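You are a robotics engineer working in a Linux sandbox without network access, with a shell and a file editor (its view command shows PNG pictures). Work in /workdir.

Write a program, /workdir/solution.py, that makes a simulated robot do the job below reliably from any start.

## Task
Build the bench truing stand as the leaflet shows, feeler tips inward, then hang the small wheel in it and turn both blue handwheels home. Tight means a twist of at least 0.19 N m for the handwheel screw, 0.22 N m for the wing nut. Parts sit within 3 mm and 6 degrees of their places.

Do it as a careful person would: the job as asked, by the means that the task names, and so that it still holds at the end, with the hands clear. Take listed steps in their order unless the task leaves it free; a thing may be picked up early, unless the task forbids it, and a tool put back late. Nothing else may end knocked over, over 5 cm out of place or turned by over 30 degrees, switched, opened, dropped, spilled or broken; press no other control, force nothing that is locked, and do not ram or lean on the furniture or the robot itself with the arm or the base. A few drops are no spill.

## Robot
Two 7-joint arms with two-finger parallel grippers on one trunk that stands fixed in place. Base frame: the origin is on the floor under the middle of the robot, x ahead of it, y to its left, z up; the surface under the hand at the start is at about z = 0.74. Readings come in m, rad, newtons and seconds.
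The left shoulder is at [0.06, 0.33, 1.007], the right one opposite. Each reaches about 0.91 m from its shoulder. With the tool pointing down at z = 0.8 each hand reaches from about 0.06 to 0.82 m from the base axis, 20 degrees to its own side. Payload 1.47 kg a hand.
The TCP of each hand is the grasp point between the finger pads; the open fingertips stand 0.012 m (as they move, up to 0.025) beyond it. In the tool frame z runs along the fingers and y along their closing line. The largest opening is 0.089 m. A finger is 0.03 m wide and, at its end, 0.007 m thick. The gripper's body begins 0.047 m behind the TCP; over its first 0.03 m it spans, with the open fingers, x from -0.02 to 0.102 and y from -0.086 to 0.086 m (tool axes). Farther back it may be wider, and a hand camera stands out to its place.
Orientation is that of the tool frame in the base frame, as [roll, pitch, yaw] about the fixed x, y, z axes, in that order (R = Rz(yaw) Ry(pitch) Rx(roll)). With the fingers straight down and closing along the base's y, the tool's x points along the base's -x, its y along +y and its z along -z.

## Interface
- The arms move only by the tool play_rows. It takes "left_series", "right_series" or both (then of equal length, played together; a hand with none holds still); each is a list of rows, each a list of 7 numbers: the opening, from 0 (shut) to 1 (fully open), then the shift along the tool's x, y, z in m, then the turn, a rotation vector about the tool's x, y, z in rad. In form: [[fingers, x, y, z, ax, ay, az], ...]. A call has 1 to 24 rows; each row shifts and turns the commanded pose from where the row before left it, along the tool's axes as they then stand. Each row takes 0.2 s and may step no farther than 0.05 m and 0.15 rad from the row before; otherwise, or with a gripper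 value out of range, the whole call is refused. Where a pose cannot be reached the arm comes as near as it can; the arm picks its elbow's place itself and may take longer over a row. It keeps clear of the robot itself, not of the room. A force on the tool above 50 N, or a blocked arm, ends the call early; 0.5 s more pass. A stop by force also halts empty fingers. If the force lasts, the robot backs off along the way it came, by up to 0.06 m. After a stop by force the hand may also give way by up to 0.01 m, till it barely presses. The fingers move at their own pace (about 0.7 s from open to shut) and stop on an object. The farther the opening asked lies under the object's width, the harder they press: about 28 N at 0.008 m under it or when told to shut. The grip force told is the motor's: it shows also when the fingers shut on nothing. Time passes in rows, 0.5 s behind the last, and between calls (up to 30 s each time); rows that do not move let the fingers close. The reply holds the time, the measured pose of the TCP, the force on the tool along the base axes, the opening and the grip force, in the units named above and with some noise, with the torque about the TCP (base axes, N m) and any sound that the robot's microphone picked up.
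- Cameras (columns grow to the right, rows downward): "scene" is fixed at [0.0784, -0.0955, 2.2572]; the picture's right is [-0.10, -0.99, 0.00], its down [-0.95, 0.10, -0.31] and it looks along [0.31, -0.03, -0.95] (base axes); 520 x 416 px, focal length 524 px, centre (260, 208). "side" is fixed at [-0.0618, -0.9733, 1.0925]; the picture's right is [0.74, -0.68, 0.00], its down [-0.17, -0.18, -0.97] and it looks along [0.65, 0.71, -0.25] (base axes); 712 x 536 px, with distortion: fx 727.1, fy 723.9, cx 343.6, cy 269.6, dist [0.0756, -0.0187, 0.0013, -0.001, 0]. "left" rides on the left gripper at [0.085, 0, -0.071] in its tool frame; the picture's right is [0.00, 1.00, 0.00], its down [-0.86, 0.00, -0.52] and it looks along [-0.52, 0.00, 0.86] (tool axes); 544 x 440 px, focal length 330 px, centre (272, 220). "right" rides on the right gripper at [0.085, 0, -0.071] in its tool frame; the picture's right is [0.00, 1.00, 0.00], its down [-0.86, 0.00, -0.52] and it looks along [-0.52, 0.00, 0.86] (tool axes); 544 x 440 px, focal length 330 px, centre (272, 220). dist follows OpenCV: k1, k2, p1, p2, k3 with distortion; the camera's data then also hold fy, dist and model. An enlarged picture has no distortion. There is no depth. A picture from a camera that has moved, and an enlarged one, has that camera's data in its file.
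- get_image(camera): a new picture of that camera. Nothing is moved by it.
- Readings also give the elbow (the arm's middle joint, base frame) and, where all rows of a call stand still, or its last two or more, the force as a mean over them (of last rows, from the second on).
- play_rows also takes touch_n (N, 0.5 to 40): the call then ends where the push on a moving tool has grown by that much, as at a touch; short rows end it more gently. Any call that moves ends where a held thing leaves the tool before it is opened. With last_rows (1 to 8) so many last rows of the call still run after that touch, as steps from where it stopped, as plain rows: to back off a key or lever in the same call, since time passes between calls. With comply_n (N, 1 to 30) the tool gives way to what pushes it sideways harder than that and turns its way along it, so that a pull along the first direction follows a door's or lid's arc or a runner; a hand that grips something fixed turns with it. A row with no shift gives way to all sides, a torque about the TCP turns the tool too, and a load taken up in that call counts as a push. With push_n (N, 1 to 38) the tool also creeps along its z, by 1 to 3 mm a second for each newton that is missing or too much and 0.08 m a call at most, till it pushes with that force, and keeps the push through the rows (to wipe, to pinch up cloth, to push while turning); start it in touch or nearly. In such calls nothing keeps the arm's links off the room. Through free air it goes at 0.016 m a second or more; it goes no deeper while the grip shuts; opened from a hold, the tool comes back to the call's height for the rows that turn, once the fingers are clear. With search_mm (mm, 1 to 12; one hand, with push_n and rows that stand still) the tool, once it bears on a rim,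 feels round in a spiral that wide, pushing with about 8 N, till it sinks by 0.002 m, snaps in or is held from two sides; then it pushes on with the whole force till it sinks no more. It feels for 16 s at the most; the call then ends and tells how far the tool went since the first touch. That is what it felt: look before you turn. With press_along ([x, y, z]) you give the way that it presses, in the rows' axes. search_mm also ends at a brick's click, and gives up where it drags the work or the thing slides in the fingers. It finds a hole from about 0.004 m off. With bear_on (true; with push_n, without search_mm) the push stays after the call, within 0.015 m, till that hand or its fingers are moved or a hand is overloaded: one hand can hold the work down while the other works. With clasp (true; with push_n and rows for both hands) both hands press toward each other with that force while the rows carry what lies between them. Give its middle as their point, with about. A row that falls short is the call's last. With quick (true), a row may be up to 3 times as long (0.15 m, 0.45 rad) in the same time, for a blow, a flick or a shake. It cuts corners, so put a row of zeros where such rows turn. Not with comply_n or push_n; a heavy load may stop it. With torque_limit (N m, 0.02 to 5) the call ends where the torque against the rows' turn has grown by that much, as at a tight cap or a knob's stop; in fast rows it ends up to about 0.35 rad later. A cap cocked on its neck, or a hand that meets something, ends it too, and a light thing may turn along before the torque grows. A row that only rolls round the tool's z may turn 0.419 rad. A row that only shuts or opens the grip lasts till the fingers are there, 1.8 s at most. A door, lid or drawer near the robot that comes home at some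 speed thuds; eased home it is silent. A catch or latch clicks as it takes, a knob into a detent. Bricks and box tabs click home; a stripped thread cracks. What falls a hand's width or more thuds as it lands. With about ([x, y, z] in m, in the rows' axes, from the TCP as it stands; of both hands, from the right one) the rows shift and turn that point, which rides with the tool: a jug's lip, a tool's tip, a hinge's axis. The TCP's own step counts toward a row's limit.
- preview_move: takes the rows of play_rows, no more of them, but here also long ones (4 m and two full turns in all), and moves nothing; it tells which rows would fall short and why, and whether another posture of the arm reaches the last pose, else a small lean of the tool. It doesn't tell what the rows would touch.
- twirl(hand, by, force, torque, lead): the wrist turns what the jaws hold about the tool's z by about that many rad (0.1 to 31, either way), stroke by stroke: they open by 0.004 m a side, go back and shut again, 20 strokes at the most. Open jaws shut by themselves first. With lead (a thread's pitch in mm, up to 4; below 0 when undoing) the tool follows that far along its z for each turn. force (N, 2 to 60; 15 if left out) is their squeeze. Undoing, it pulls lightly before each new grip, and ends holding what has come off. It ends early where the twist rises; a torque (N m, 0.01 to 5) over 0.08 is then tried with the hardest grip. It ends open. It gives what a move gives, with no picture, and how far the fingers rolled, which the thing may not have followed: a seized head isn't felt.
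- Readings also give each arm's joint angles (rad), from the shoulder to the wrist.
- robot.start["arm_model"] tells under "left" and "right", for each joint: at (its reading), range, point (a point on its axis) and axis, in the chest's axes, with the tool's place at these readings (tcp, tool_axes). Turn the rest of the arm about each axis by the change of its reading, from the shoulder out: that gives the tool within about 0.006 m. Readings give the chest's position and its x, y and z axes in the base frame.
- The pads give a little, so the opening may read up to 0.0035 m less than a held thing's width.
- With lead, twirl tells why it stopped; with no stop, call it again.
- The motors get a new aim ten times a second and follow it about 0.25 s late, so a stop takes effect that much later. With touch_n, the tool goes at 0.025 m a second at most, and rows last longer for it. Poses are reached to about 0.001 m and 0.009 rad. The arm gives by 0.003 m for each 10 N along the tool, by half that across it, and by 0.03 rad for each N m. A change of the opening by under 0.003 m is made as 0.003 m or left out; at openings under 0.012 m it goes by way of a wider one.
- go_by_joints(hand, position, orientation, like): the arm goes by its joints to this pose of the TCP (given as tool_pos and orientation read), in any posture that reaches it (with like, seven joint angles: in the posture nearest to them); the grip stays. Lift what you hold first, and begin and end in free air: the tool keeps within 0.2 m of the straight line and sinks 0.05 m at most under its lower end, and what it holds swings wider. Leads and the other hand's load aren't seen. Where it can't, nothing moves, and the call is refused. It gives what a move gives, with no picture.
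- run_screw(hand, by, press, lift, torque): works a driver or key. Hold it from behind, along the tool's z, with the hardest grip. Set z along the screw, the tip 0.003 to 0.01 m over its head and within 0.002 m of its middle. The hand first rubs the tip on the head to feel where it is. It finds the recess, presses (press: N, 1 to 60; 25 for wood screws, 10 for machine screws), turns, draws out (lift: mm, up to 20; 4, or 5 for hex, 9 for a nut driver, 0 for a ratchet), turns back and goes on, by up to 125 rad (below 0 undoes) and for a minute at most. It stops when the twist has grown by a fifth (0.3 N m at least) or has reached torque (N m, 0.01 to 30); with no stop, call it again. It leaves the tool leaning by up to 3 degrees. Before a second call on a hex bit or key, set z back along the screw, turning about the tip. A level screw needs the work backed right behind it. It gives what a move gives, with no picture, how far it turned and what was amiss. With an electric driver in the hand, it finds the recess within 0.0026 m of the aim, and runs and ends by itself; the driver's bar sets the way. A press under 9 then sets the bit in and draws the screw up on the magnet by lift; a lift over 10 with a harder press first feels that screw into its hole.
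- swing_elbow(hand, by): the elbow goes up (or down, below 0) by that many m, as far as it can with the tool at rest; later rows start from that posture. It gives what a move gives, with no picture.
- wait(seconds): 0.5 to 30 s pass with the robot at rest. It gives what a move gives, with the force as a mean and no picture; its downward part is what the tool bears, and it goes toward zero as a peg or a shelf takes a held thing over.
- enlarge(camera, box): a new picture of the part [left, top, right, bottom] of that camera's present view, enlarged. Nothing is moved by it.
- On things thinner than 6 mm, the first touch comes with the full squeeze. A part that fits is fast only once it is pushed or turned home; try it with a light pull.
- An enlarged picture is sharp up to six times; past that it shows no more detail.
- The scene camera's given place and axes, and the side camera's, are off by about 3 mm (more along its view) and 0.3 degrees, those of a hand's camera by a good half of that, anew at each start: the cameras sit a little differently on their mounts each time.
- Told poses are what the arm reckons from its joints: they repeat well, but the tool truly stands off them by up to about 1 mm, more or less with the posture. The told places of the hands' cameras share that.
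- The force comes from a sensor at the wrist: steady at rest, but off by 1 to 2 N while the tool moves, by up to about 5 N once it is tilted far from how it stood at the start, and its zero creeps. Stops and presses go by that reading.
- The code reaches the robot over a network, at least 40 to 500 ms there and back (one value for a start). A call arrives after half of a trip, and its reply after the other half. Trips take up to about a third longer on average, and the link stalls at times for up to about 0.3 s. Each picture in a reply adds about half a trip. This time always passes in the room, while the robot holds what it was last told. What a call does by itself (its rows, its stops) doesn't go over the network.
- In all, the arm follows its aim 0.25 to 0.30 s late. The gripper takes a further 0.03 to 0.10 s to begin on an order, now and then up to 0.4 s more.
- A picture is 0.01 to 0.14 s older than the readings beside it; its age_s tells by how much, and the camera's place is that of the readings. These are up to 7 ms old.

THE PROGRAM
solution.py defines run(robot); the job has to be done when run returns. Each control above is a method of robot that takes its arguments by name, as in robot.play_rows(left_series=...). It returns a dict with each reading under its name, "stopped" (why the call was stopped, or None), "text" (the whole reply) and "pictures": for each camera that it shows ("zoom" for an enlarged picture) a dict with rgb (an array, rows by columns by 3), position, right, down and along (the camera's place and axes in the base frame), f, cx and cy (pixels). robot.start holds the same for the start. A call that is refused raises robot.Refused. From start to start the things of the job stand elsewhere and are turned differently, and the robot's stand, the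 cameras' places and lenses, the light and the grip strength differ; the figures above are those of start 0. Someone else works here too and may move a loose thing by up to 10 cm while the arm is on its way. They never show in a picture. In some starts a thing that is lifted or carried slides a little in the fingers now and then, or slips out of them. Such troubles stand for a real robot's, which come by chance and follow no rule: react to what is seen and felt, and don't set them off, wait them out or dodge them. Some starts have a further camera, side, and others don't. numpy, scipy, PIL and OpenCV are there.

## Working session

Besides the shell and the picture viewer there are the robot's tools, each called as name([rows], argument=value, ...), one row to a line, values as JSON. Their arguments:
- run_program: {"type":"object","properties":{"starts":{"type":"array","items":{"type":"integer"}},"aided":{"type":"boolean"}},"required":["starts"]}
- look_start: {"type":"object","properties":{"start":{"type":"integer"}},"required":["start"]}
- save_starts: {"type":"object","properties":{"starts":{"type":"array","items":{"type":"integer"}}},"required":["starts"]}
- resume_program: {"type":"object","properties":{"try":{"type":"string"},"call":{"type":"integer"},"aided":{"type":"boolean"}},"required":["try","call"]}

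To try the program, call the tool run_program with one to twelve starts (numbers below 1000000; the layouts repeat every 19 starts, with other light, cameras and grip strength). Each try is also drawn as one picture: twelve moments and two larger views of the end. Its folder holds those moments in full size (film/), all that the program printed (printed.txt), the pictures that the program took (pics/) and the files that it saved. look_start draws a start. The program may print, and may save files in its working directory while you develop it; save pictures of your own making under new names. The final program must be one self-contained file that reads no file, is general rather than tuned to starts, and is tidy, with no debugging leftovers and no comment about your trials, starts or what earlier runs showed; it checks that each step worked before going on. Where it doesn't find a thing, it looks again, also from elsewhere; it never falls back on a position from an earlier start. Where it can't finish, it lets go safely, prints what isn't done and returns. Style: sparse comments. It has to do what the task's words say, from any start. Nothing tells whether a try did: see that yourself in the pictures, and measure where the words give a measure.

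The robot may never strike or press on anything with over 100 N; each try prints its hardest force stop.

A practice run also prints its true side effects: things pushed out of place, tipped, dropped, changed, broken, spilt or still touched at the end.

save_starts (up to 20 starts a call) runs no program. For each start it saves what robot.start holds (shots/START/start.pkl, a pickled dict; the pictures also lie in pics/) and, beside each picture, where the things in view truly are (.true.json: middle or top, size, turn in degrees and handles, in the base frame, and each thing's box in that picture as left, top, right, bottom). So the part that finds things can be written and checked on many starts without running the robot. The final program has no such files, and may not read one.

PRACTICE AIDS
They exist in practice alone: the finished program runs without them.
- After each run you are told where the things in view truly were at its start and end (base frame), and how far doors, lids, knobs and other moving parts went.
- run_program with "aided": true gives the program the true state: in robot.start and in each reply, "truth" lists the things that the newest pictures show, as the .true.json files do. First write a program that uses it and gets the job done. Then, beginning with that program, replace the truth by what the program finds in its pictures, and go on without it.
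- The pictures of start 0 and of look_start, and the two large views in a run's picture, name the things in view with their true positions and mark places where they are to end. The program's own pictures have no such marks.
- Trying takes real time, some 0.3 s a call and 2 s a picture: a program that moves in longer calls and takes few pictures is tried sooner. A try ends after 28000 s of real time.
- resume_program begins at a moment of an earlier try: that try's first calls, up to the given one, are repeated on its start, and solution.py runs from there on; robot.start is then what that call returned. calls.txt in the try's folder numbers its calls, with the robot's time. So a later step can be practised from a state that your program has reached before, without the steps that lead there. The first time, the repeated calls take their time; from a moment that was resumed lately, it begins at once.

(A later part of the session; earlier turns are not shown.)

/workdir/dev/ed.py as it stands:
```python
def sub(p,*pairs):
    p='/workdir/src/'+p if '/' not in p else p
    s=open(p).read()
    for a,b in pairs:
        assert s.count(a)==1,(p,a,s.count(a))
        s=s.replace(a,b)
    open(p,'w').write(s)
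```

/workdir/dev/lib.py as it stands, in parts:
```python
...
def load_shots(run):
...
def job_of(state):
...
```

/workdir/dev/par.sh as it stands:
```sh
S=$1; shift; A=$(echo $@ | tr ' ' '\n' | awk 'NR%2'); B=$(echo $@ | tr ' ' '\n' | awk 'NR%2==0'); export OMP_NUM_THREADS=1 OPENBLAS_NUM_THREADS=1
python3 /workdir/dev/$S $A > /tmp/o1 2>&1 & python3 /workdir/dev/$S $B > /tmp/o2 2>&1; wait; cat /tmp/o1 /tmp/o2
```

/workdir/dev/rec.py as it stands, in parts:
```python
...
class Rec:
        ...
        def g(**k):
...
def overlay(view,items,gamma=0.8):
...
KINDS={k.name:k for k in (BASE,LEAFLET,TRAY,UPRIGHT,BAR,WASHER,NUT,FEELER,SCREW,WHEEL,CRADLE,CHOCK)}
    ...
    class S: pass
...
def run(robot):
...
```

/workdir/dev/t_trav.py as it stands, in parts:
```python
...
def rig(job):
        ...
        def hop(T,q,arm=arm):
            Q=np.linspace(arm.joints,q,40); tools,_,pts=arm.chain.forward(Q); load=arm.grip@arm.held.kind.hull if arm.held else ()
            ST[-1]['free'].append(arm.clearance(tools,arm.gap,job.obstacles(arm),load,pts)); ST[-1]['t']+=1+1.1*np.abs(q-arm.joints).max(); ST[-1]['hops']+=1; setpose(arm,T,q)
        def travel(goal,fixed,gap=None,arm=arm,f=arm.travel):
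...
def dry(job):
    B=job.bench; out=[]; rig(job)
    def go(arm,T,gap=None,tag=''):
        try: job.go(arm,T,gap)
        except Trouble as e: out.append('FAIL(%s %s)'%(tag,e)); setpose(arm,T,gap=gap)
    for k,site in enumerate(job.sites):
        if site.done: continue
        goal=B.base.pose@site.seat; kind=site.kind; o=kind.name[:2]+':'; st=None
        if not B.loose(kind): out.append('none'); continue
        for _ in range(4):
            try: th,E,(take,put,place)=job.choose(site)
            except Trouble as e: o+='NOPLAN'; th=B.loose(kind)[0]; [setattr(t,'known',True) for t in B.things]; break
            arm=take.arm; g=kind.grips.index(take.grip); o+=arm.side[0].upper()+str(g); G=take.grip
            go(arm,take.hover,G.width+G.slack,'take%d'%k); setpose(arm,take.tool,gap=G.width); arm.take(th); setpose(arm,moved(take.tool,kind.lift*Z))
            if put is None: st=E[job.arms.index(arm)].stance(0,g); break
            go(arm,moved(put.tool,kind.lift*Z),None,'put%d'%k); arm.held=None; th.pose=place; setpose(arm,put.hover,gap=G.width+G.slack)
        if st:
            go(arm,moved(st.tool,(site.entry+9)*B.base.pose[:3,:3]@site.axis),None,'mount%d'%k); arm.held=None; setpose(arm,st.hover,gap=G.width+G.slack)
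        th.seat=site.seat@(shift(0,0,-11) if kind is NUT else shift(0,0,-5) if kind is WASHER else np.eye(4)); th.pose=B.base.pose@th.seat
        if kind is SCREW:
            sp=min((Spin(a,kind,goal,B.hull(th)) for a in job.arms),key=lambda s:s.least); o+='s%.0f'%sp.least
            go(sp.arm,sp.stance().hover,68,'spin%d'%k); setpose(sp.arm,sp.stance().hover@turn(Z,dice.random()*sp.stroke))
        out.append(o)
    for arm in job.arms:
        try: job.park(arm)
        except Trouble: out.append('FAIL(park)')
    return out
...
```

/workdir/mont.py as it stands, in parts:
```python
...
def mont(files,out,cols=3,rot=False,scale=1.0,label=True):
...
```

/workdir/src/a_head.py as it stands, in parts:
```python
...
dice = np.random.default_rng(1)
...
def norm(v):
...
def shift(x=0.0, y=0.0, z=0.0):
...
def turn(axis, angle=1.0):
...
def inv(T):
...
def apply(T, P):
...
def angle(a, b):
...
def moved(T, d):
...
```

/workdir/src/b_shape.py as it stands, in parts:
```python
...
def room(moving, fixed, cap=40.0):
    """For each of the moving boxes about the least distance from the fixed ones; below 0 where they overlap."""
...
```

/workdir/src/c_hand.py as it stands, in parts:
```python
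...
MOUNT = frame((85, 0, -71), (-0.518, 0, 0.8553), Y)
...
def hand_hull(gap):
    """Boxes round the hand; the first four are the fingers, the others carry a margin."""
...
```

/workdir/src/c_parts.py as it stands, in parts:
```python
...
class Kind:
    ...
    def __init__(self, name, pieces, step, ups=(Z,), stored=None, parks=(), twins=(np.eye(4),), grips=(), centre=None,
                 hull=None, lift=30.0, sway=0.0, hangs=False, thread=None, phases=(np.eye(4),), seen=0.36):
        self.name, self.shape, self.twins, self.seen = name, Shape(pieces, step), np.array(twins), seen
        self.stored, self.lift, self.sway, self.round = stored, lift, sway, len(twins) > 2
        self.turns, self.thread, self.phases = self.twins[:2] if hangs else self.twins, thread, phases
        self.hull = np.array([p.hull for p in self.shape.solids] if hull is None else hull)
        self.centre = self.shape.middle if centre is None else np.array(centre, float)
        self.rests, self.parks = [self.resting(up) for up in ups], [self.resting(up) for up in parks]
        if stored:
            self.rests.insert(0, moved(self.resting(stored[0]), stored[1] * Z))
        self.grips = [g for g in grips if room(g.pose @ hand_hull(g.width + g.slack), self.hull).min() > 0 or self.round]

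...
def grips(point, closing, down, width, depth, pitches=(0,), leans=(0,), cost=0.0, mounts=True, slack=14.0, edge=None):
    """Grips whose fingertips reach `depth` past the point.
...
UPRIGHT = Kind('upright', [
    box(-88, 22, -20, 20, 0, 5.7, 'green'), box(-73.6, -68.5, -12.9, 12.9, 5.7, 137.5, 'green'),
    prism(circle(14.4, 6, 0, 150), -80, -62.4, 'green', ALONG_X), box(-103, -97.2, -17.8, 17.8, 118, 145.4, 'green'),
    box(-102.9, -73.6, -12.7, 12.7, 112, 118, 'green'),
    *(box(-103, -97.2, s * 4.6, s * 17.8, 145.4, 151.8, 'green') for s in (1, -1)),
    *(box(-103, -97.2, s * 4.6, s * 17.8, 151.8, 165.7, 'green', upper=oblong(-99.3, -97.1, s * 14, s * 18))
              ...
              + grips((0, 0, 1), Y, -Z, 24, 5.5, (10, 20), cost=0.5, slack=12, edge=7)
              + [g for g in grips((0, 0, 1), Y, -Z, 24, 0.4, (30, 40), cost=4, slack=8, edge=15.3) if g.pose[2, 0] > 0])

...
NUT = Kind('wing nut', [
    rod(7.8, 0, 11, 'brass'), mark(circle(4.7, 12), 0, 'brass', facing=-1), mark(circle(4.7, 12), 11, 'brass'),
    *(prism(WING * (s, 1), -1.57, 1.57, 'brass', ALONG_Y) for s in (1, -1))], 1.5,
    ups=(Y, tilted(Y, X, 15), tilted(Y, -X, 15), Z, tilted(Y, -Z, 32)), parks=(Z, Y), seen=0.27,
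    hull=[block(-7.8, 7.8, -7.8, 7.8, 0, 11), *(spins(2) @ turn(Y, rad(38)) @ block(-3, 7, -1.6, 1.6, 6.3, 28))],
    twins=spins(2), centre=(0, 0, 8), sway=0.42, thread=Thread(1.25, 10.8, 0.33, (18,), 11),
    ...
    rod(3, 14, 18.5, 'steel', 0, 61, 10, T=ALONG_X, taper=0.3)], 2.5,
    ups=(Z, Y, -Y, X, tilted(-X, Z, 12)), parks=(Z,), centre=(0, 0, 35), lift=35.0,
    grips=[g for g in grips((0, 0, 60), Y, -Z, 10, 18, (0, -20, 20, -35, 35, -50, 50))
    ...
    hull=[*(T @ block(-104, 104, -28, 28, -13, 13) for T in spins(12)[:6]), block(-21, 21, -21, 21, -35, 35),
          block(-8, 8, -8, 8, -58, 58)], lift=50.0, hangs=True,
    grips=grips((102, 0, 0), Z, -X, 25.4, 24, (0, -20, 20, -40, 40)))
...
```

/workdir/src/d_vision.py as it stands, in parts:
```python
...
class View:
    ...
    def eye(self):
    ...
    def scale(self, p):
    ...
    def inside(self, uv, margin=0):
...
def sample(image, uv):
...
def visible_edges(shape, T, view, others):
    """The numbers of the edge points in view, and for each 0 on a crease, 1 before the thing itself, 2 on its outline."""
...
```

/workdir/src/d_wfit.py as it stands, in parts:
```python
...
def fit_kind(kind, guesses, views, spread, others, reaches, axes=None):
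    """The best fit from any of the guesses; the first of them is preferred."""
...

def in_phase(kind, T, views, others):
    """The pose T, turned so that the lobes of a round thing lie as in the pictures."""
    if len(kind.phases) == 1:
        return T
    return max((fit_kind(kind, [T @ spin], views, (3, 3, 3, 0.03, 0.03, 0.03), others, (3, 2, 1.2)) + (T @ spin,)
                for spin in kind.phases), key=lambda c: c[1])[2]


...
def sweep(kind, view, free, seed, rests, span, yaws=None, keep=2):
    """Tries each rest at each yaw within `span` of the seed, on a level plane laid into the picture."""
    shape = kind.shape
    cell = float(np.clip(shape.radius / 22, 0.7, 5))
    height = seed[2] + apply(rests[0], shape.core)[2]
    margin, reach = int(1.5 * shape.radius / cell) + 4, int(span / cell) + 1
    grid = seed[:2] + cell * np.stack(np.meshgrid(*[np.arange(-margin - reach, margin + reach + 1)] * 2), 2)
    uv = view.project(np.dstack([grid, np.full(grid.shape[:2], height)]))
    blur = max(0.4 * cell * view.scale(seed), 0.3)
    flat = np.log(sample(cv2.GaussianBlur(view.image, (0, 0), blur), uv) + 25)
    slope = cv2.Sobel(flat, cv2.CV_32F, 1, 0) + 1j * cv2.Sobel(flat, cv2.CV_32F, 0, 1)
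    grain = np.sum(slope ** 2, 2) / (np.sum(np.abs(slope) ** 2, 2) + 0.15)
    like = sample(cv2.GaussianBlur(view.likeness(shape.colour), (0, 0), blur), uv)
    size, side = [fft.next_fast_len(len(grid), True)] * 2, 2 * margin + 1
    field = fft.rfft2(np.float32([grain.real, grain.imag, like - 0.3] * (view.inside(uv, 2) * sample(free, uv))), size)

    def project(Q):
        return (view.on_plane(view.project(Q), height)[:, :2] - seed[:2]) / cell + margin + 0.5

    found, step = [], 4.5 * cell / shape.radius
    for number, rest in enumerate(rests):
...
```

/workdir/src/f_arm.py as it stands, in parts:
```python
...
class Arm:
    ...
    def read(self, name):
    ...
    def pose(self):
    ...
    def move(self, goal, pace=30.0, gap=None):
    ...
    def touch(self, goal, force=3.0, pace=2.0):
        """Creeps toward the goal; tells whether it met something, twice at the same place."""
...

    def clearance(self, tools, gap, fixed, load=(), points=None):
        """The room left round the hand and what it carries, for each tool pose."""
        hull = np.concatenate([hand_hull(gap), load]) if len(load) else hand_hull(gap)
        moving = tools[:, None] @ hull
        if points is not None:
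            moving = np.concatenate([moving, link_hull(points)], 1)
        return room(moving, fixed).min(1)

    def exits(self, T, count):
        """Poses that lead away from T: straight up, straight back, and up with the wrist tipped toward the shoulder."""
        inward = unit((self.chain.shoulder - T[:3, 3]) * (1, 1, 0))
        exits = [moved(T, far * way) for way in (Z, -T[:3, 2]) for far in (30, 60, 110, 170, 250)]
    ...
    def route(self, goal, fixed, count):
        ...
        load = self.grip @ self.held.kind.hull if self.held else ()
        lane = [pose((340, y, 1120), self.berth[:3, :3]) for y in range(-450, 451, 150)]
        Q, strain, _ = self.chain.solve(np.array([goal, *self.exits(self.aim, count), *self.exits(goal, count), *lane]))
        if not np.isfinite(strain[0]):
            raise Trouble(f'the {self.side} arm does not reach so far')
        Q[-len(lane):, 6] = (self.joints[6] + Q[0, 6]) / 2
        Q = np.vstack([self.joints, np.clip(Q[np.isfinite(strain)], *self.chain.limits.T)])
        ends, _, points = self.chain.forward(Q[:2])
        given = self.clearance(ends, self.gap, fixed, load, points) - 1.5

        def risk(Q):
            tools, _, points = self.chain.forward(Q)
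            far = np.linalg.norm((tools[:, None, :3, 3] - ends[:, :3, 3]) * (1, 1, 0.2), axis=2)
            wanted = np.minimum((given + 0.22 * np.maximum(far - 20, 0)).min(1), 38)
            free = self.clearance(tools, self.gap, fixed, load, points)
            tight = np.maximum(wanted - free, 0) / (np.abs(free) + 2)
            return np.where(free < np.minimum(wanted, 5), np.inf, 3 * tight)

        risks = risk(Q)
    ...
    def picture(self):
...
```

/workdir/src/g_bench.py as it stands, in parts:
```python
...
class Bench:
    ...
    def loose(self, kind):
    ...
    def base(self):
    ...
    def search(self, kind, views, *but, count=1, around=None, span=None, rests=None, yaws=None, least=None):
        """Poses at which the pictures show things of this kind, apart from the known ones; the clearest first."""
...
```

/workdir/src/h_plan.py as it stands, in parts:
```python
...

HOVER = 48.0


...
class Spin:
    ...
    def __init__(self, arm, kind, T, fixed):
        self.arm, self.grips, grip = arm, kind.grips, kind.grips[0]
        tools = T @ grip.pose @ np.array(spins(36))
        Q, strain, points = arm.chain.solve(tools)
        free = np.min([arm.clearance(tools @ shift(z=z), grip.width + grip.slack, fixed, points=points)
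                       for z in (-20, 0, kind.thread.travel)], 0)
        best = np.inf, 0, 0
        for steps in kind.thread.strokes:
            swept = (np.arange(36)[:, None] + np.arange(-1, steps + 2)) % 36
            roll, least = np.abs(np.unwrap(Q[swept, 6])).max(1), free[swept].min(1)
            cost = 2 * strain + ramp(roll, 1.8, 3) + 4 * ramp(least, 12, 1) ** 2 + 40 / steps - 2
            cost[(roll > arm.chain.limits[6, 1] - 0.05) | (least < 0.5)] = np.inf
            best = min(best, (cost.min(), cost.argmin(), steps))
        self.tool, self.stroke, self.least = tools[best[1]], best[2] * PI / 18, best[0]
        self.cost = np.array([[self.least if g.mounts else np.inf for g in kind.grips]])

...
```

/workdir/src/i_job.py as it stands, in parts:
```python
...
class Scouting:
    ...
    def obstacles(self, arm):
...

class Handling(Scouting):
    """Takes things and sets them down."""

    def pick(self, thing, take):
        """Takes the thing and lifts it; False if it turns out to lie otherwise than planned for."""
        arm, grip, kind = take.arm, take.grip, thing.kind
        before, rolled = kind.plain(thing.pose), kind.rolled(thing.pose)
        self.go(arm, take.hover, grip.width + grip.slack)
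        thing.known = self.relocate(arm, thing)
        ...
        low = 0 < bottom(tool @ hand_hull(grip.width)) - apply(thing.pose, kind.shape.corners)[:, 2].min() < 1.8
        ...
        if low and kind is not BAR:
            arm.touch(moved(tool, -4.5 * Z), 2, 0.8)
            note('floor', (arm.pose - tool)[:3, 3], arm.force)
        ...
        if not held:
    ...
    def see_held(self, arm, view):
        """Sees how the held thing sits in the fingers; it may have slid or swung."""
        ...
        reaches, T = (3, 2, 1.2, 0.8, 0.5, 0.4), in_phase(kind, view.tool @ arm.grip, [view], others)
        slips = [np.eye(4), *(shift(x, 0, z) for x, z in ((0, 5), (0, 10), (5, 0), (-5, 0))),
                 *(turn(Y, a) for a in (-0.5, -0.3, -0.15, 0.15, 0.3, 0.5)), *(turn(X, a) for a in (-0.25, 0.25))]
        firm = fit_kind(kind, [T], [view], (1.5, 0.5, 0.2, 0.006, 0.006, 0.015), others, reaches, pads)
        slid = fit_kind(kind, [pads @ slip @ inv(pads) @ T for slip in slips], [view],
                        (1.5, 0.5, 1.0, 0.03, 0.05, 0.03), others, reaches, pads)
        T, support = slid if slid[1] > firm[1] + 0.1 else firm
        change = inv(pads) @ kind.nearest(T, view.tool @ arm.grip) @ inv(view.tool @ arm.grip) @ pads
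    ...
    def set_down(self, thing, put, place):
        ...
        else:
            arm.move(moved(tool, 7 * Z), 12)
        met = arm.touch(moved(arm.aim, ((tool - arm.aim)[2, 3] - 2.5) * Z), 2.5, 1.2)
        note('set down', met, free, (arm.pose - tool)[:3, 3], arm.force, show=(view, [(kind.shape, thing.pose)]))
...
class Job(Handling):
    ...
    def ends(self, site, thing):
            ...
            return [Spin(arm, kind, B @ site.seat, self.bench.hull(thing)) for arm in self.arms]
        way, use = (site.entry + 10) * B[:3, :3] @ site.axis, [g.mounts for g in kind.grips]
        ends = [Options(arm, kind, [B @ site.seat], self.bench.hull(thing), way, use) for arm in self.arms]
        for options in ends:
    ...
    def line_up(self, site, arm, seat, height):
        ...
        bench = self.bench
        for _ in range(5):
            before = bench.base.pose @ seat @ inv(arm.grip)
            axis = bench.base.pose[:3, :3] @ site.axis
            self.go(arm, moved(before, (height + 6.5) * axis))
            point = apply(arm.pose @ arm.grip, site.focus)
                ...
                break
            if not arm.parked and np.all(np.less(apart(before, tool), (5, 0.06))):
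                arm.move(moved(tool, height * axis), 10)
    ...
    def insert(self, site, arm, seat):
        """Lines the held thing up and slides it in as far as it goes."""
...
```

View /tmp/m.png

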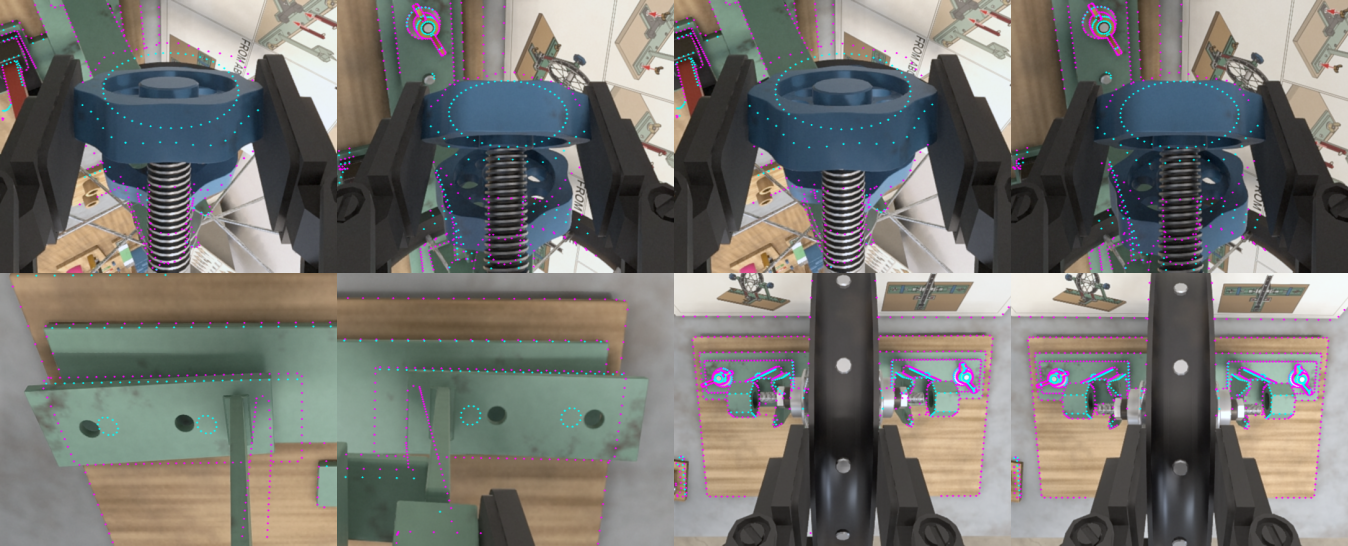

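```bash
cd /workdir; python3 - <<'E'
import sys; sys.path.insert(0,'dev')
from ed import sub
sub('d_wfit.py',
("""def in_phase(""","""def grain_of(image):
    \"\"\"The edges of a picture, as complex numbers with twice the angle of their normals.\"\"\"
    light = np.log(image + 25)
    slope = cv2.Sobel(light, cv2.CV_32F, 1, 0) + 1j * cv2.Sobel(light, cv2.CV_32F, 0, 1)
    return np.sum(slope ** 2, 2) / (np.sum(np.abs(slope) ** 2, 2) + 0.15)


def shortlist(shape, T, guesses, view, others, keep):
    \"\"\"Of many poses near T, some unlike ones whose edges lie best on those of the picture.\"\"\"
    i, outline = visible_edges(shape, T, view, [*others, *view.blocks])
    if len(i) < 8:
        return [T]
    i, weight = (a[::len(i) // 200 + 1] for a in (i, shape.weights[i] * (1 + outline)))
    uv, ahead = (view.project(P @ guesses[:, :3, :3].transpose(0, 2, 1) + guesses[:, None, :3, 3])
                 for P in (shape.points[i], shape.points[i] + 0.1 * shape.tangents[i]))
    along = (ahead - uv) @ (1, 1j) + 1e-9
    blur = np.clip(shape.radius / 60, 0.5, 1.5) * view.scale(apply(T, shape.points[i].mean(0)))
    grain = grain_of(cv2.GaussianBlur(view.image, (0, 0), 0.4 * blur))
    grain = sample(cv2.GaussianBlur(np.dstack([grain.real, grain.imag]), (0, 0), blur), uv) @ (1, 1j)
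    score, best = -(np.real(grain * np.abs(along) ** 2 / along ** 2) * view.inside(uv)) @ weight, []
    for _ in range(keep):
        best.append(score.argmax())
        score[np.linalg.norm(uv - uv[best[-1]], axis=2).mean(1) < 2.5 * blur] = -np.inf
    return list(guesses[best])


def in_phase("""),
("""    flat = np.log(sample(cv2.GaussianBlur(view.image, (0, 0), blur), uv) + 25)
    slope = cv2.Sobel(flat, cv2.CV_32F, 1, 0) + 1j * cv2.Sobel(flat, cv2.CV_32F, 0, 1)
    grain = np.sum(slope ** 2, 2) / (np.sum(np.abs(slope) ** 2, 2) + 0.15)
""","""    grain = grain_of(sample(cv2.GaussianBlur(view.image, (0, 0), blur), uv))
"""))
sub('i_job.py',
("""        slips = [np.eye(4), *(shift(x, 0, z) for x, z in ((0, 5), (0, 10), (5, 0), (-5, 0))),
                 *(turn(Y, a) for a in (-0.5, -0.3, -0.15, 0.15, 0.3, 0.5)), *(turn(X, a) for a in (-0.25, 0.25))]
        firm = fit_kind(kind, [T], [view], (1.5, 0.5, 0.2, 0.006, 0.006, 0.015), others, reaches, pads)
        slid = fit_kind(kind, [pads @ slip @ inv(pads) @ T for slip in slips], [view],
                        (1.5, 0.5, 1.0, 0.03, 0.05, 0.03), others, reaches, pads)
""","""        firm = fit_kind(kind, [T], [view], (1.5, 0.5, 0.2, 0.006, 0.006, 0.015), others, reaches, pads)
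        guesses = shortlist(kind.shape, T, pads @ slips(-pads[2, :3], kind.shape.radius) @ inv(pads) @ T, view, others, 10)
        slid = fit_kind(kind, [T, *guesses], [view], (2, 0.5, 2, 0.03, 0.05, 0.03), others, reaches, pads)
"""),
("""class Handling(Scouting):""","""def slips(down, size, count=5000):
    \"\"\"Ways in which a thing of that size may have slid and swung between the pads, in the tool's axes.\"\"\"
    T, swing = np.tile(np.eye(4), (count, 1, 1)), dice.uniform(0, 1, (count, 1)) * np.clip(45 / size, 0.3, 0.7)
    T[:, :3, :3] = Rotation.from_rotvec(swing * dice.normal(0, (0.4, 1, 0.15), (count, 3))).as_matrix()
    T[:, :3, 3] = (dice.uniform(-1, min(size, 22), (count, 1)) * down + dice.normal(0, 2, (count, 3))) * (1, 0, 1)
    return T


class Handling(Scouting):"""))
E
cat > dev/t_held.py <<'E'
from lib import *
import re,os
exec(open('/workdir/dev/rec.py').read(),globals())
OLD={'upright':grips((-82.7, 0, 145), X, -Z, 40.6, 17, (0, -15, 15, -30, 30, -45, 45, -60, 60))+ grips((-71, 0, 85), Y, -Z, 25.8, 10, (-110, -90, -70, -55, 55, 70, 90, 110), cost=1, mounts=False),
 'feeler':[g for g in grips((0, 0, 60), Y, -Z, 10, 10, (0, -15, 15, -30, 30, -45, 45)) if angle((g.pose @ MOUNT)[:3, 3] - 60 * Z, Z) > 0.4],
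 'wheel':grips((102, 0, 0), Z, -X, 25.4, 13, (0, -20, 20, -40, 40)),'handwheel':grips((0, 0, 0), Y, Z, 54, 8, (0, -25, 25, -35, 35, -50, 50, -70, 70, -90, 90))}
OLD['upright']=[g for g in OLD['upright'] if room(g.pose @ hand_hull(g.width + g.slack), UPRIGHT.hull).min() > 0]
def cases(run):
    d=glob.glob('/workdir/runs/'+run)[0]; S={s['n']:s for s in load_shots(run)}; sts=sorted((int(f.split('_')[-1][:-4]),f) for f in glob.glob(d+'/state_*pkl'))
    for l in open(d+'/log.txt'):
        m=re.search(r'\] plan (.*?) (left|right) (\d+)',l)
        if m: k,side,g=KINDS[m.group(1)],m.group(2),int(m.group(3))
        m=re.search(r'\[(\d+) .*\] held ([\d.]+) ([\d.]+) (.*)',l)
        if m:
            n=int(m.group(1)); job=job_of([f for c,f in sts if c<=n][-1][14:]); arm=job.arms[side=='right']; s=S[n]
            arm.readings.update(s['rd']); view=arm.view(s['pic']); G=(OLD.get(k.name,k.grips) if run<'035' else k.grips)[g]
            th=job.bench.loose(k)[0]; [setattr(t,'known',False) for t in job.bench.loose(k)]; arm.held=th; arm.grip=inv(G.pose)
            yield n,job,arm,view,m
if __name__=='__main__':
  for a in sys.argv[1:]:
    run,*ks=a.split(':'); ims=[]
    for n,job,arm,view,m in cases(run):
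        k=arm.held.kind
        if ks and not any(k.name.startswith(x) for x in ks): continue
        t0=time.time(); out=[]; import lib; lib.note=lambda *a,**kw:out.append(a); sup=job.see_held(arm,view); o=out[-1]
        if max(o[1],o[2])<0.4 or o[2]>o[1]+0.1 or abs(sup-max(float(m.group(2)),float(m.group(3))))>0.12:
            print(run[-2:],n,k.name[:4],'old',m.group(2),m.group(3),'new %.2f %.2f'%o[1:3],o[3].round(1),o[4].round(),'%.1fs'%(time.time()-t0),flush=True)
            cv2.imwrite('/tmp/hd_%s_%04d.png'%(run[-2:],n),overlay(view,[(k.shape,arm.held.pose)]))
E
rm -f /tmp/hd_*; bash dev/par.sh t_held.py 031_start41:up:ga:wa:fe:wh 031_start43:up:ga:wa:fe:wh 031_start45:up:ga:wa:fe:wh 028_start38:up:ga:wa:fe:wh:ha
```

```text
41 28 upri old 0.12 0.20 new 0.08 0.57 [-0.6 -1.3 20.7] [ 5. -0. -2.] 1.0s
41 38 upri old 0.11 0.11 new 0.09 0.57 [-6.8 -1.4 17.4] [ 5.  4. -2.] 0.9s
41 48 upri old 0.17 0.19 new 0.11 0.63 [-3.6 -1.6 20.1] [ 5.  1. -2.] 0.9s
41 58 upri old 0.13 0.15 new 0.13 0.63 [ 0.7 -0.  22.2] [-0. 16. -0.] 0.9s
45 39 upri old 0.36 0.51 new 0.32 0.52 [-1.6  0.1  4.6] [0. 0. 0.] 1.0s
45 614 whee old 0.47 0.44 new 0.45 0.68 [4.9 0.1 8.4] [0. 0. 0.] 0.5s
45 627 whee old 0.52 0.64 new 0.43 0.67 [-1.8  0.1  3.3] [ 0. -0.  0.] 0.4s
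43 57 upri old 0.25 0.30 new 0.28 0.29 [ 1.3 -0.4 -0. ] [-0. -0. -0.] 1.0s
43 67 upri old 0.07 0.14 new 0.11 0.40 [-4.8  1.6 20.1] [-6. -1. -1.] 1.1s
43 77 upri old 0.21 0.23 new 0.10 0.37 [-6.1  1.  15.2] [-6.  0. -1.] 1.0s
43 88 upri old 0.17 0.18 new 0.17 0.66 [-8.   0.7 20.9] [-3. -2. -0.] 0.8s
43 91 upri old 0.14 0.16 new 0.17 0.64 [-8.1  0.4 20.3] [-2. -3. -0.] 0.7s
43 94 upri old 0.13 0.11 new 0.08 0.62 [-9.2  0.2 20.9] [-2. -4. -0.] 0.8s
43 115 upri old 0.42 0.44 new 0.42 0.52 [-1.7 -0.1  4. ] [-0.  0.  0.] 1.0s
43 127 upri old 0.39 0.47 new 0.37 0.48 [-1.9 -0.1  3.9] [-0.  0.  0.] 1.0s
43 150 upri old 0.29 0.45 new 0.31 0.54 [-1.6 -0.   4.1] [-0.  1.  0.] 0.8s
```

```bash
cd /workdir; python3 -c "
import glob,cv2
from mont import mont
fs=['/tmp/hd_43_0057.png','/tmp/hd_43_0067.png','/tmp/hd_43_0077.png','/tmp/hd_41_0038.png']
mont([cv2.imread(f) for f in fs],'/tmp/m.png',cols=4,scale=0.7)"; ./lg 031:43 45 100 130
```

```text
53 gripped upright 40.90 (0.2 0.9 0.3) (-1.5 0.9 0.6); 
57 held 0.25 0.30 (1.8 0.2 -0) (-0 -0.1 0.2); stand 0.60 (0.5 -0.7 -0) -0.00; aim (-1.2 -0.6 -1.1) ERR (3.8 2.2 18.7) B (0.9 0 1); 
63 in 24.20 (0.1 0.4 24.2) (-0.2 0.9 -2.2); 
64 felt 29.50 (-1.2 -0.5 29.5) (-0.8 -0.4 -0.1); 
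67 held 0.07 0.14 (0.4 0.3 0) (-0.3 0.2 0.5); stand 0.51 (-0.2 0.1 0.1) -0.01; aim (-0.6 0.3 0.1) ERR (3.7 6.4 14.4) B (0.7 0.2 1.1); 
73 in 24.25 (0.2 1.7 24.2) (-0.5 0.8 -1.8); 
74 felt 30.95 (0.6 -2.4 30.9) (-0.5 3.1 -0.2); 
77 held 0.21 0.23 (1.5 0 0) (-0.5 0.1 1.2); stand 0.57 (-0.2 0.1 -0.1) -0.04; aim (-1.6 -0.1 -0.6) ERR (4.8 7.3 14.6) B (0.6 0.3 0.9); 
83 in 24.91 (0.4 0.8 24.9) (-0.4 1.2 -2); 
84 felt 30.91 (-0.2 -0.3 30.9) (-1.2 2 1.6); 
85 TROUBLE the upright does not go in; === site trouble; 
88 held 0.17 0.18 (-0.8 -0 -0) (-0.1 -0.2 0.3); 
89 TROUBLE the right arm did not arrive (None); === site trouble; 
91 held 0.14 0.16 (-1.1 0.1 -0) (-0.1 -0.2 0.7); 
92 TROUBLE the right arm did not arrive (None); === site trouble; 
94 held 0.13 0.11 (-1.2 0 -0) (-0 -0.1 0.8); 
97 set down True (40 40 40 40) (1.8 4.5 20.6) (-0.7 1.7 -2.7) ERR (-0.5 3 18.2); 
100 relocate upright 0.04 (0.1 1 0) 1.72 ERR (-1.7 10.1 -3.3); searched 0.44 (-0.2 -8.6 0) ERR (-1.8 -0.3 -3.3); plan upright right 4 True; 
```

View /tmp/m.png

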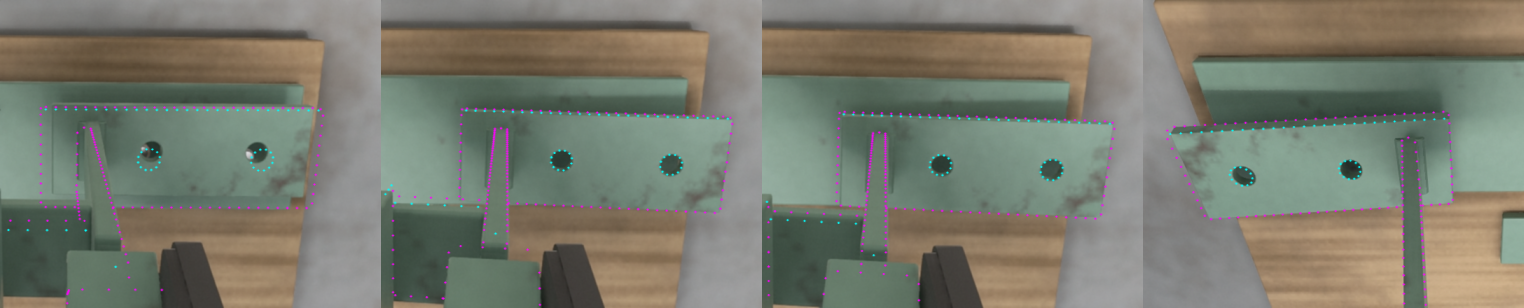

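```bash
cd /workdir; python3 - <<'E'
import sys; sys.path.insert(0,'dev')
from ed import sub
sub('i_job.py',
("""        guesses = shortlist(kind.shape, T, pads @ slips(-pads[2, :3], kind.shape.radius) @ inv(pads) @ T, view, others, 10)
        slid = fit_kind(kind, [T, *guesses], [view], (2, 0.5, 2, 0.03, 0.05, 0.03), others, reaches, pads)
""","""        guesses = shortlist(kind.shape, T, pads @ slips(-pads[2, :3], kind.shape.radius) @ inv(pads) @ T, view, others, 10)
        sunk = [moved(T, -d * Z) for d in np.arange(0, min(kind.shape.radius, 24), 4.5)]
        slid = fit_kind(kind, sunk + guesses, [view], (2, 0.5, 2, 0.03, 0.05, 0.03), others, reaches, pads)
"""))
sub('/workdir/dev/t_held.py',("if max(o[1],o[2])<0.4 or","if (max(o[1],o[2])<0.4 and k is not NUT) or"))
E
rm -f /tmp/hd_*; bash dev/par.sh t_held.py 031_start43:up:win 031_start45:win 028_start38:win 028_start34 031_start39 028_start36 028_start37 028_start35
```

```text
43 57 upri old 0.25 0.30 new 0.28 0.29 [ 1.3 -0.4 -0. ] [-0. -0. -0.] 0.7s
43 67 upri old 0.07 0.14 new 0.11 0.40 [-4.8  1.6 20.1] [-6. -1. -1.] 0.7s
43 77 upri old 0.21 0.23 new 0.10 0.37 [-6.1  1.  15.2] [-6.  0. -1.] 0.7s
43 88 upri old 0.17 0.18 new 0.17 0.66 [-8.   0.7 20.9] [-3. -2. -0.] 0.6s
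43 91 upri old 0.14 0.16 new 0.17 0.64 [-8.1  0.4 20.3] [-2. -3. -0.] 0.6s
43 94 upri old 0.13 0.11 new 0.08 0.62 [-9.2  0.2 20.9] [-2. -4. -0.] 0.6s
43 115 upri old 0.42 0.44 new 0.42 0.52 [-1.7 -0.1  4. ] [-0.  0.  0.] 0.7s
43 127 upri old 0.39 0.47 new 0.37 0.48 [-1.9 -0.1  3.9] [-0.  0.  0.] 0.7s
43 150 upri old 0.29 0.45 new 0.31 0.54 [-1.6 -0.   4.1] [-0.  1.  0.] 0.6s
38 236 wing old 0.45 0.45 new 0.21 0.44 [-5.6 -0.1  1.8] [-1. -1. -1.] 0.6s
39 559 hand old 0.31 0.68 new 0.48 0.66 [-0.4  0.1 -1.4] [-0. -0. -0.] 0.7s
39 615 hand old 0.49 0.62 new 0.40 0.62 [-0.6  0.1 -1.4] [-0.  0.  0.] 0.9s
37 283 wing old 0.56 0.56 new 0.23 0.56 [-1.1  0.8 -0.7] [-11.   0.   3.] 0.8s
45 213 wing old 0.60 0.60 new 0.26 0.59 [-1.4 -0.7 -0.7] [12. -0. -2.] 0.5s
45 353 wing old 0.40 0.39 new 0.40 0.55 [-0.  -0.1  4.2] [ 1. 13.  1.] 0.5s
45 372 wing old 0.60 0.60 new 0.26 0.60 [-1.4  0.8 -1. ] [-16.   1.   2.] 0.6s
34 381 wing old 0.71 0.70 new 0.32 0.63 [-1.4  1.1 -0.3] [-10.  -2.   4.] 0.5s
34 647 hand old 0.29 0.67 new 0.52 0.67 [ 0.2 -0.1 -0.3] [0. 0. 0.] 0.5s
36 69 upri old 0.38 0.37 new 0.38 0.38 [ 1.2 -0.3 -0.1] [ 0. -0.  0.] 0.7s
36 83 upri old 0.29 0.29 new 0.30 0.33 [ 1.5 -0.3  0. ] [-0. -1. -0.] 0.9s
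36 97 upri old 0.25 0.42 new 0.27 0.41 [-2.   0.4  4.6] [-0.  0.  0.] 0.9s
35 239 wing old 0.60 0.60 new 0.28 0.58 [-2.3  1.   0.5] [-12.  -1.   4.] 0.8s
35 380 wing old 0.60 0.61 new 0.30 0.61 [-1.5 -0.9  0.2] [11.  0. -2.] 0.8s
```

```bash
cd /workdir; python3 - <<'E'
import sys; sys.path.insert(0,'dev')
from ed import sub
sub('f_arm.py',
('''    def clearance(self, tools, gap, fixed, load=(), points=None):
        """The room left round the hand and what it carries, for each tool pose."""
''','''    def rooms(self, tools, gap, fixed, load=(), points=None):
        """The room left round each box of the hand, of what it carries and of the arm, for each tool pose."""
'''),
("""        return room(moving, fixed).min(1)
""","""        return room(moving, fixed)

    def clearance(self, tools, gap, fixed, points=None):
        return self.rooms(tools, gap, fixed, points=points).min(1)
"""),
("given = self.clearance(ends,","given = self.rooms(ends,"),
("""            wanted = np.minimum((given + 0.22 * np.maximum(far - 20, 0)).min(1), 38)
            free = self.clearance(tools, self.gap, fixed, load, points)
            tight = np.maximum(wanted - free, 0) / (np.abs(free) + 2)
            return np.where(free < np.minimum(wanted, 5), np.inf, 3 * tight)
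""","""            wanted = np.minimum((given + 0.2 * np.maximum(far - 20, 0)[..., None]).min(1), 38)
            free = self.rooms(tools, self.gap, fixed, load, points)
            tight = np.max(np.maximum(wanted - free, 0) / (np.abs(free) + 2), 1)
            return np.where(free.min(1) < np.minimum(wanted.min(1), 5), np.inf, 3 * tight)
"""))
sub('c_parts.py',("lift=30.0","lift=48.0"),("lift=35.0","lift=60.0"),("lift=50.0","lift=65.0"))
sub('h_plan.py',("HOVER = 48.0","HOVER = 48.0\nSLIDE = 22.0  # how far a thing may have slid down between the pads unseen"),
("for z in (-20, 0, kind.thread.travel)]","for z in (-15 - SLIDE, -15, 0, kind.thread.travel)]"))
sub('i_job.py',
("min(size, 22)","min(size, SLIDE)"),("min(kind.shape.radius, 24), 4.5","min(kind.shape.radius, SLIDE) + 1, 4.4"),
("""        way, use = (site.entry + 10) * B[:3, :3] @ site.axis, [g.mounts for g in kind.grips]
""","""        way, use = (site.entry + 10 + SLIDE * site.axis[2]) * B[:3, :3] @ site.axis, [g.mounts for g in kind.grips]
"""),
("""        for _ in range(5):
            before = bench.base.pose @ seat @ inv(arm.grip)
""","""        for spare in (SLIDE * site.axis[2], 0, 0, 0, 0):
            before = bench.base.pose @ seat @ inv(arm.grip)
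"""),
("(height + 6.5) * axis))","(height + 6.5 + spare) * axis))"),
("if not arm.parked and np.all","if not spare and not arm.parked and np.all"),
("""            arm.move(moved(tool, 7 * Z), 12)
        met =""","""            arm.move(moved(tool, (SLIDE + 4) * Z), 12)
            arm.touch(moved(tool, 5 * Z), 3, 4)
        met ="""),
)
sub('/workdir/dev/t_trav.py',("arm.clearance(tools,arm.gap,job.obstacles(arm),load,pts)","arm.rooms(tools,arm.gap,job.obstacles(arm),load,pts).min(1)"),
("            go(arm,moved(st.tool,(site.entry+9)*B","            go(arm,moved(st.tool,(site.entry+9+22*site.axis[2])*B.base.pose[:3,:3]@site.axis),None,'hi%d'%k); go(arm,moved(st.tool,(site.entry+9)*B"))
E
time bash dev/par.sh t_trav.py 031_start39 031_start40 031_start41 031_start42 031_start43 031_start45 028_start37 028_start38 028_start34 028_start44 025_start14 025_start15 025_start16 025_start17 025_start18 025_start31
```

```text
39 up:L1 up:R4 ga:R9 wa:R3 wa:R0 wa:R0 wi:R19L0 wi:R3L0 wi:R17L0 fe:R0R4 fe:R0L4 wh:L3 ha:L11s1 ha:L19s2 | n 63 hops 135 t 244 cpu 13 max 0.5 [[-6.0, 13.0], [-4.0, 16.0]]
41 up:L5 up:R4 ga:R0 wa:R2 wa:R0 wa:R0 wi:R30L3R0 wi:R29L0 wi:R29L0 fe:R4 fe:R0L4 wh:L3 ha:L11s1 ha:R12s1 | n 63 hops 143 t 250 cpu 14 max 0.5 [[-2.0, 17.0], [-1.0, 18.0]]
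43 up:L3 up:R4 ga:R1 wa:R2 wa:R0 wa:R0 wi:R29R0 wi:R2R3L0 wi:R29L0 fe:R4 fe:R0L4 wh:L3 ha:L12s1 ha:R19s1 | n 61 hops 133 t 248 cpu 14 max 0.9 [[-2.0, 17.0], [-1.0, 7.0]]
37 up:L1 up:R4 ga:R0 wa:R0 wa:R0 wa:R0 wi:R3R0 wi:R3L0 wi:R3L0 fe:L5 fe:R0L4 wh:L3 ha:L12s1 ha:L19s1 | n 59 hops 129 t 230 cpu 14 max 0.5 [[-3.0, 5.0], [-1.0, 6.0]]
34 up:L3 up:R4 ga:R0 wa:R7 wa:R2 wa:R0 wi:R3L0 wi:R66R3L0 wi:R3L0 fe:R4 fe:R4 wh:L3 ha:L15s1 ha:R15s1 | n 61 hops 127 t 234 cpu 12 max 0.5 [[-2.0, 9.0], [-1.0, 9.0]]
14 up:L1 up:R4 ga:R13 wa:R3 wa:R1 wa:R0 wi:R49L3R0 wi:R21R3L0 wi:R3L0 fe:R2R4 fe:R0L4 wh:L3 ha:L12s1 ha:R2s1 | n 67 hops 150 t 262 cpu 15 max 0.6 [[-1.0, 17.0], [-0.0, 4.0]]
16 up:L3 up:R4 ga:R0 wa:R4 wa:R2 wa:R0 wi:R64L3R0 wi:R29L0 wi:R50R3L0 fe:R4 fe:R5 wh:L3 ha:L15s1 ha:R11s1 | n 63 hops 138 t 253 cpu 13 max 0.4 [[-3.0, 17.0], [-1.0, 6.0]]
18 up:L1 up:R4 ga:R0 wa:R1 wa:R0 wa:R0 wi:R3R0 wi:R3L0 wi:R3L0 fe:L5 fe:R0L4 wh:L3 ha:L12s1 ha:L19s2 | n 58 hops 129 t 228 cpu 13 max 0.5 [[-2.0, 6.0], [-2.0, 6.0]]
40 up:L3 up:R4 ga:R1 wa:L4 wa:R2 wa:R0 wi:R3L0 wi:L3L0 wi:R3L0 fe:R4 fe:R0L4 wh:L3 ha:L11s1 ha:L19s1 | n 61 hops 131 t 236 cpu 13 max 0.5 [[-1.0, 9.0], [-1.0, 19.0]]
42 up:L3 up:R4 ga:R1 wa:L4 wa:L4 wa:R1 wi:L41R3L0 wi:R2R3L0 wi:R28L0 fe:L5 fe:R0L4 wh:L3 ha:L16s1 ha:L19s2 | n 69 hops 160 t 289 cpu 16 max 0.6 [[-1.0, 10.0], [-0.0, 6.0]]
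45 up:L3 up:R4 ga:R0 wa:R1 wa:R1 wa:R0 wi:R2L3R0 wi:R66R3L0 wi:R29L0 fe:R4 fe:R0L4 wh:L3 ha:R19s1 ha:R15s1 | n 67 hops 147 t 263 cpu 15 max 0.4 [[-1.0, 17.0], [-1.0, 7.0]]
38 up:L3 up:R4 ga:R0 wa:R2 wa:R4 wa:R0 wi:R29R0 wi:R28R0 wi:R3R0 fe:R4 fe:R4 wh:L4 ha:L15s2 ha:R19s1 | n 53 hops 109 t 193 cpu 11 max 0.4 [[-3.0, 13.0], [-1.0, 17.0]]
44 up:R4 up:L3 ga:R0 wa:R2 wa:L6 wa:R1 wi:R29L0 wi:R3L0 wi:R3L0 fe:R0L4 fe:R4 wh:L3 ha:L19s6 ha:L19s0 | n 67 hops 129 t 224 cpu 14 max 0.5 [[-2.0, 17.0], [-0.0, 14.0]]
15 up:L3 up:R4 ga:R0 wa:R7 wa:R2 wa:R0 wi:R3L0 wi:R66R3L0 wi:R21R3L0 fe:R4 fe:R4 wh:L3 ha:L15s1 ha:R15s1 | n 63 hops 131 t 239 cpu 14 max 0.7 [[-2.0, 5.0], [-1.0, 18.0]]
17 up:L1 up:R4 ga:R0 wa:L4 wa:R2 wa:R1 wi:R20R3L0 wi:R3L0 wi:R17R0 fe:L5 fe:R0L4 wh:L3 ha:L15s1 ha:L19s2 | n 65 hops 136 t 242 cpu 14 max 0.5 [[-2.0, 9.0], [-0.0, 0.0]]
31 up:L3 up:R4 ga:R0 wa:R5 wa:R2 wa:R0 wi:R56R3L0 wi:R28R0 wi:R3R0 fe:R4 fe:R4 wh:L3 ha:L19s1 ha:R19s1 | n 57 hops 115 t 222 cpu 12 max 0.3 [[-2.0, 13.0], [-1.0, 10.0]]
real	3m29.355s
user	6m39.344s
sys	0m8.138s
```

```bash
cd /workdir; python3 - <<'E'
import sys; sys.path.insert(0,'dev')
from ed import sub
sub('c_parts.py',("""              + [g for g in grips((0, 0, 1), Y, -Z, 24, 0.4""","""              + grips((0, 0, 1), Y, -Z, 24, 5.5, (30, 40), cost=1, slack=12, edge=12)
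              + [g for g in grips((0, 0, 1), Y, -Z, 24, 0.4"""))
sub('i_job.py',("arm.touch(moved(tool, -4.5 * Z), 2, 0.8)","arm.touch(moved(tool, -6 * Z), 2, 0.8)"))
E
for r in 027_start14 028_start34 028_start38 031_start39 031_start45; do echo == $r; awk '/=== site 12/{p=1} p' runs/$r/log.txt | grep -E "plan|aim|\] in |felt|wiggled|mounted|TROUBLE|reply|gripped" | sed -e 's/ERR.*//' -e 's/ [0-9]*s\]/]/' -e 's/  */ /g' | cut -c1-110 | head -24; done
```

```text
== 027_start14
== 028_start34
[631] plan handwheel left 15 True
[642] gripped handwheel 54.10 [0.22 0.23 0.21] [0. 0.4 0.9]
[647] aim [ 0.51 -1.03 -0.08] 
[653] in 27.39 [ 0.56 27.38 -0.07] [-0.5 1. -0.3]
[654] reply play_rows stopped in row 2 (left hand): it sank and bears again, or is held from two sides 
[654] felt 0.97 [-0.54 0.98 0.23] [-0.5 1.3 -0.2]
[660] mounted 0.68 0.43 [-0.42 -0.36 -0.05] 0.31 
[669] gripped 54.40 0.38 0.00 [-0.44 0.27 0.07] [ 3.68 -0.59 -2.09] -0.00 [-0.3 0.77 0.12 1.65 1.33 1.66 1.94]
[685] reply play_rows stopped in row 24 (left hand): the torque grew by the amount asked 
[690] plan handwheel right 15 True
[707] gripped handwheel 53.80 [ 0.48 -0.1 -0.25] [-0.4 -0.5 0.3]
[712] aim [-0.3 -2.94 0.39] 
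[717] in -1.52 [-0.04 1.52 -0.2 ] [-0.4 -1.3 0.1]
[723] mounted 0.64 0.59 [-0.35 1.06 -0.28] 0.85 
[726] gripped 54.40 1.05 0.00 [ 0.03 -0.17 -0.29] [-0.11 -0.6 -0.92] -0.01 [-0.28 0.72 0.35 1.8 1.45 1.38 -1.9
[742] reply play_rows stopped in row 24 (right hand): the torque grew by the amount asked 
== 028_start38
== 031_start39
[541] plan handwheel left 11 True
[555] gripped handwheel 53.60 [ 0.83 -0.38 -0.57] [ 1. -0.4 0.4]
[559] aim [ 0.61 0.55 -0.91] 
[565] in 25.42 [ 0.8 25.41 -0.33] [ 0.7 -0.5 -0.7]
[566] reply play_rows stopped in row 2 (left hand): the force on the tool passed its limit at 50 N (the readin
[566] felt -0.72 [-1.4 -0.69 -4.33] [ 0.4 -0.7 -2.3]
[571] mounted 0.60 2.02 [-0.41 0.9 -3.6 ] 3.71 
[578] gripped 54.70 -0.87 0.00 [-0.24 -0.04 -0.35] [-0.92 -0.5 0.78] 0.00 [-0.48 0.35 0.21 2.37 1.26 1.63 2. ]
[592] reply play_rows stopped in row 24 (left hand): the torque grew by the amount asked 
[598] plan handwheel left 19 True
[611] gripped handwheel 54.10 [ 0.18 -0.91 -0.36] [ 0.5 -1. -0.1]
[615] aim [-0.11 -1.16 -0.54] 
[622] in -0.24 [-0.15 0.24 -0.23] [ 1.8 -1.3 -0.3]
[631] mounted 0.27 0.23 [ 0.12 0.77 -0.9 ] 1.83 
[631] TROUBLE the handwheel is not at its place
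== 031_start45
[636] plan handwheel right 19 True
[652] gripped handwheel 53.60 [-0.11 0.19 0.07] [-1. -1.1 -0.6]
[656] aim [-0.93 1.26 0.22] 
[662] in 25.89 [-0.28 25.89 0.91] [-1. -0.5 -3.4]
[663] reply play_rows 
[663] felt -1.41 [ 0.72 -1.41 -5.89] [-2.6 2.7 -1.8]
[671] mounted 0.23 1.87 [ 1.79 -1.75 0.11] 3.41 
[671] TROUBLE the handwheel is not at its place
[675] plan handwheel right 16 True
[679] plan handwheel right 15 True
[687] gripped handwheel 54.00 [-0.22 -0.25 -0.15] [-1.2 -1.7 -0.6]
[693] aim [-1.72 -9.12 1.89] 
[695] aim [0.23 1.44 0.16] 
[701] in 29.82 [-1.05 29.82 -1.47] [-1.3 -0.2 -0.3]
[702] reply play_rows 
[702] felt 28.71 [ 1.55 28.72 -5.07] [-1.6 3.7 -3.4]
[705] aim [ 2.37 -8.3 -3.35] 
[705] TROUBLE the handwheel cannot be lined up with its place
[720] plan handwheel right 15 True
[729] gripped handwheel 54.50 [-0.09 -0.2 -0.24] [-1.4 -1.7 -0.5]
[735] aim [ 0.11 -8.11 1.55] 
[737] aim [-0.31 1.49 0.39] 
[743] in 29.96 [ 0.03 29.96 -0.28] [-1.8 -0.1 -0.2]
[744] reply play_rows 
```

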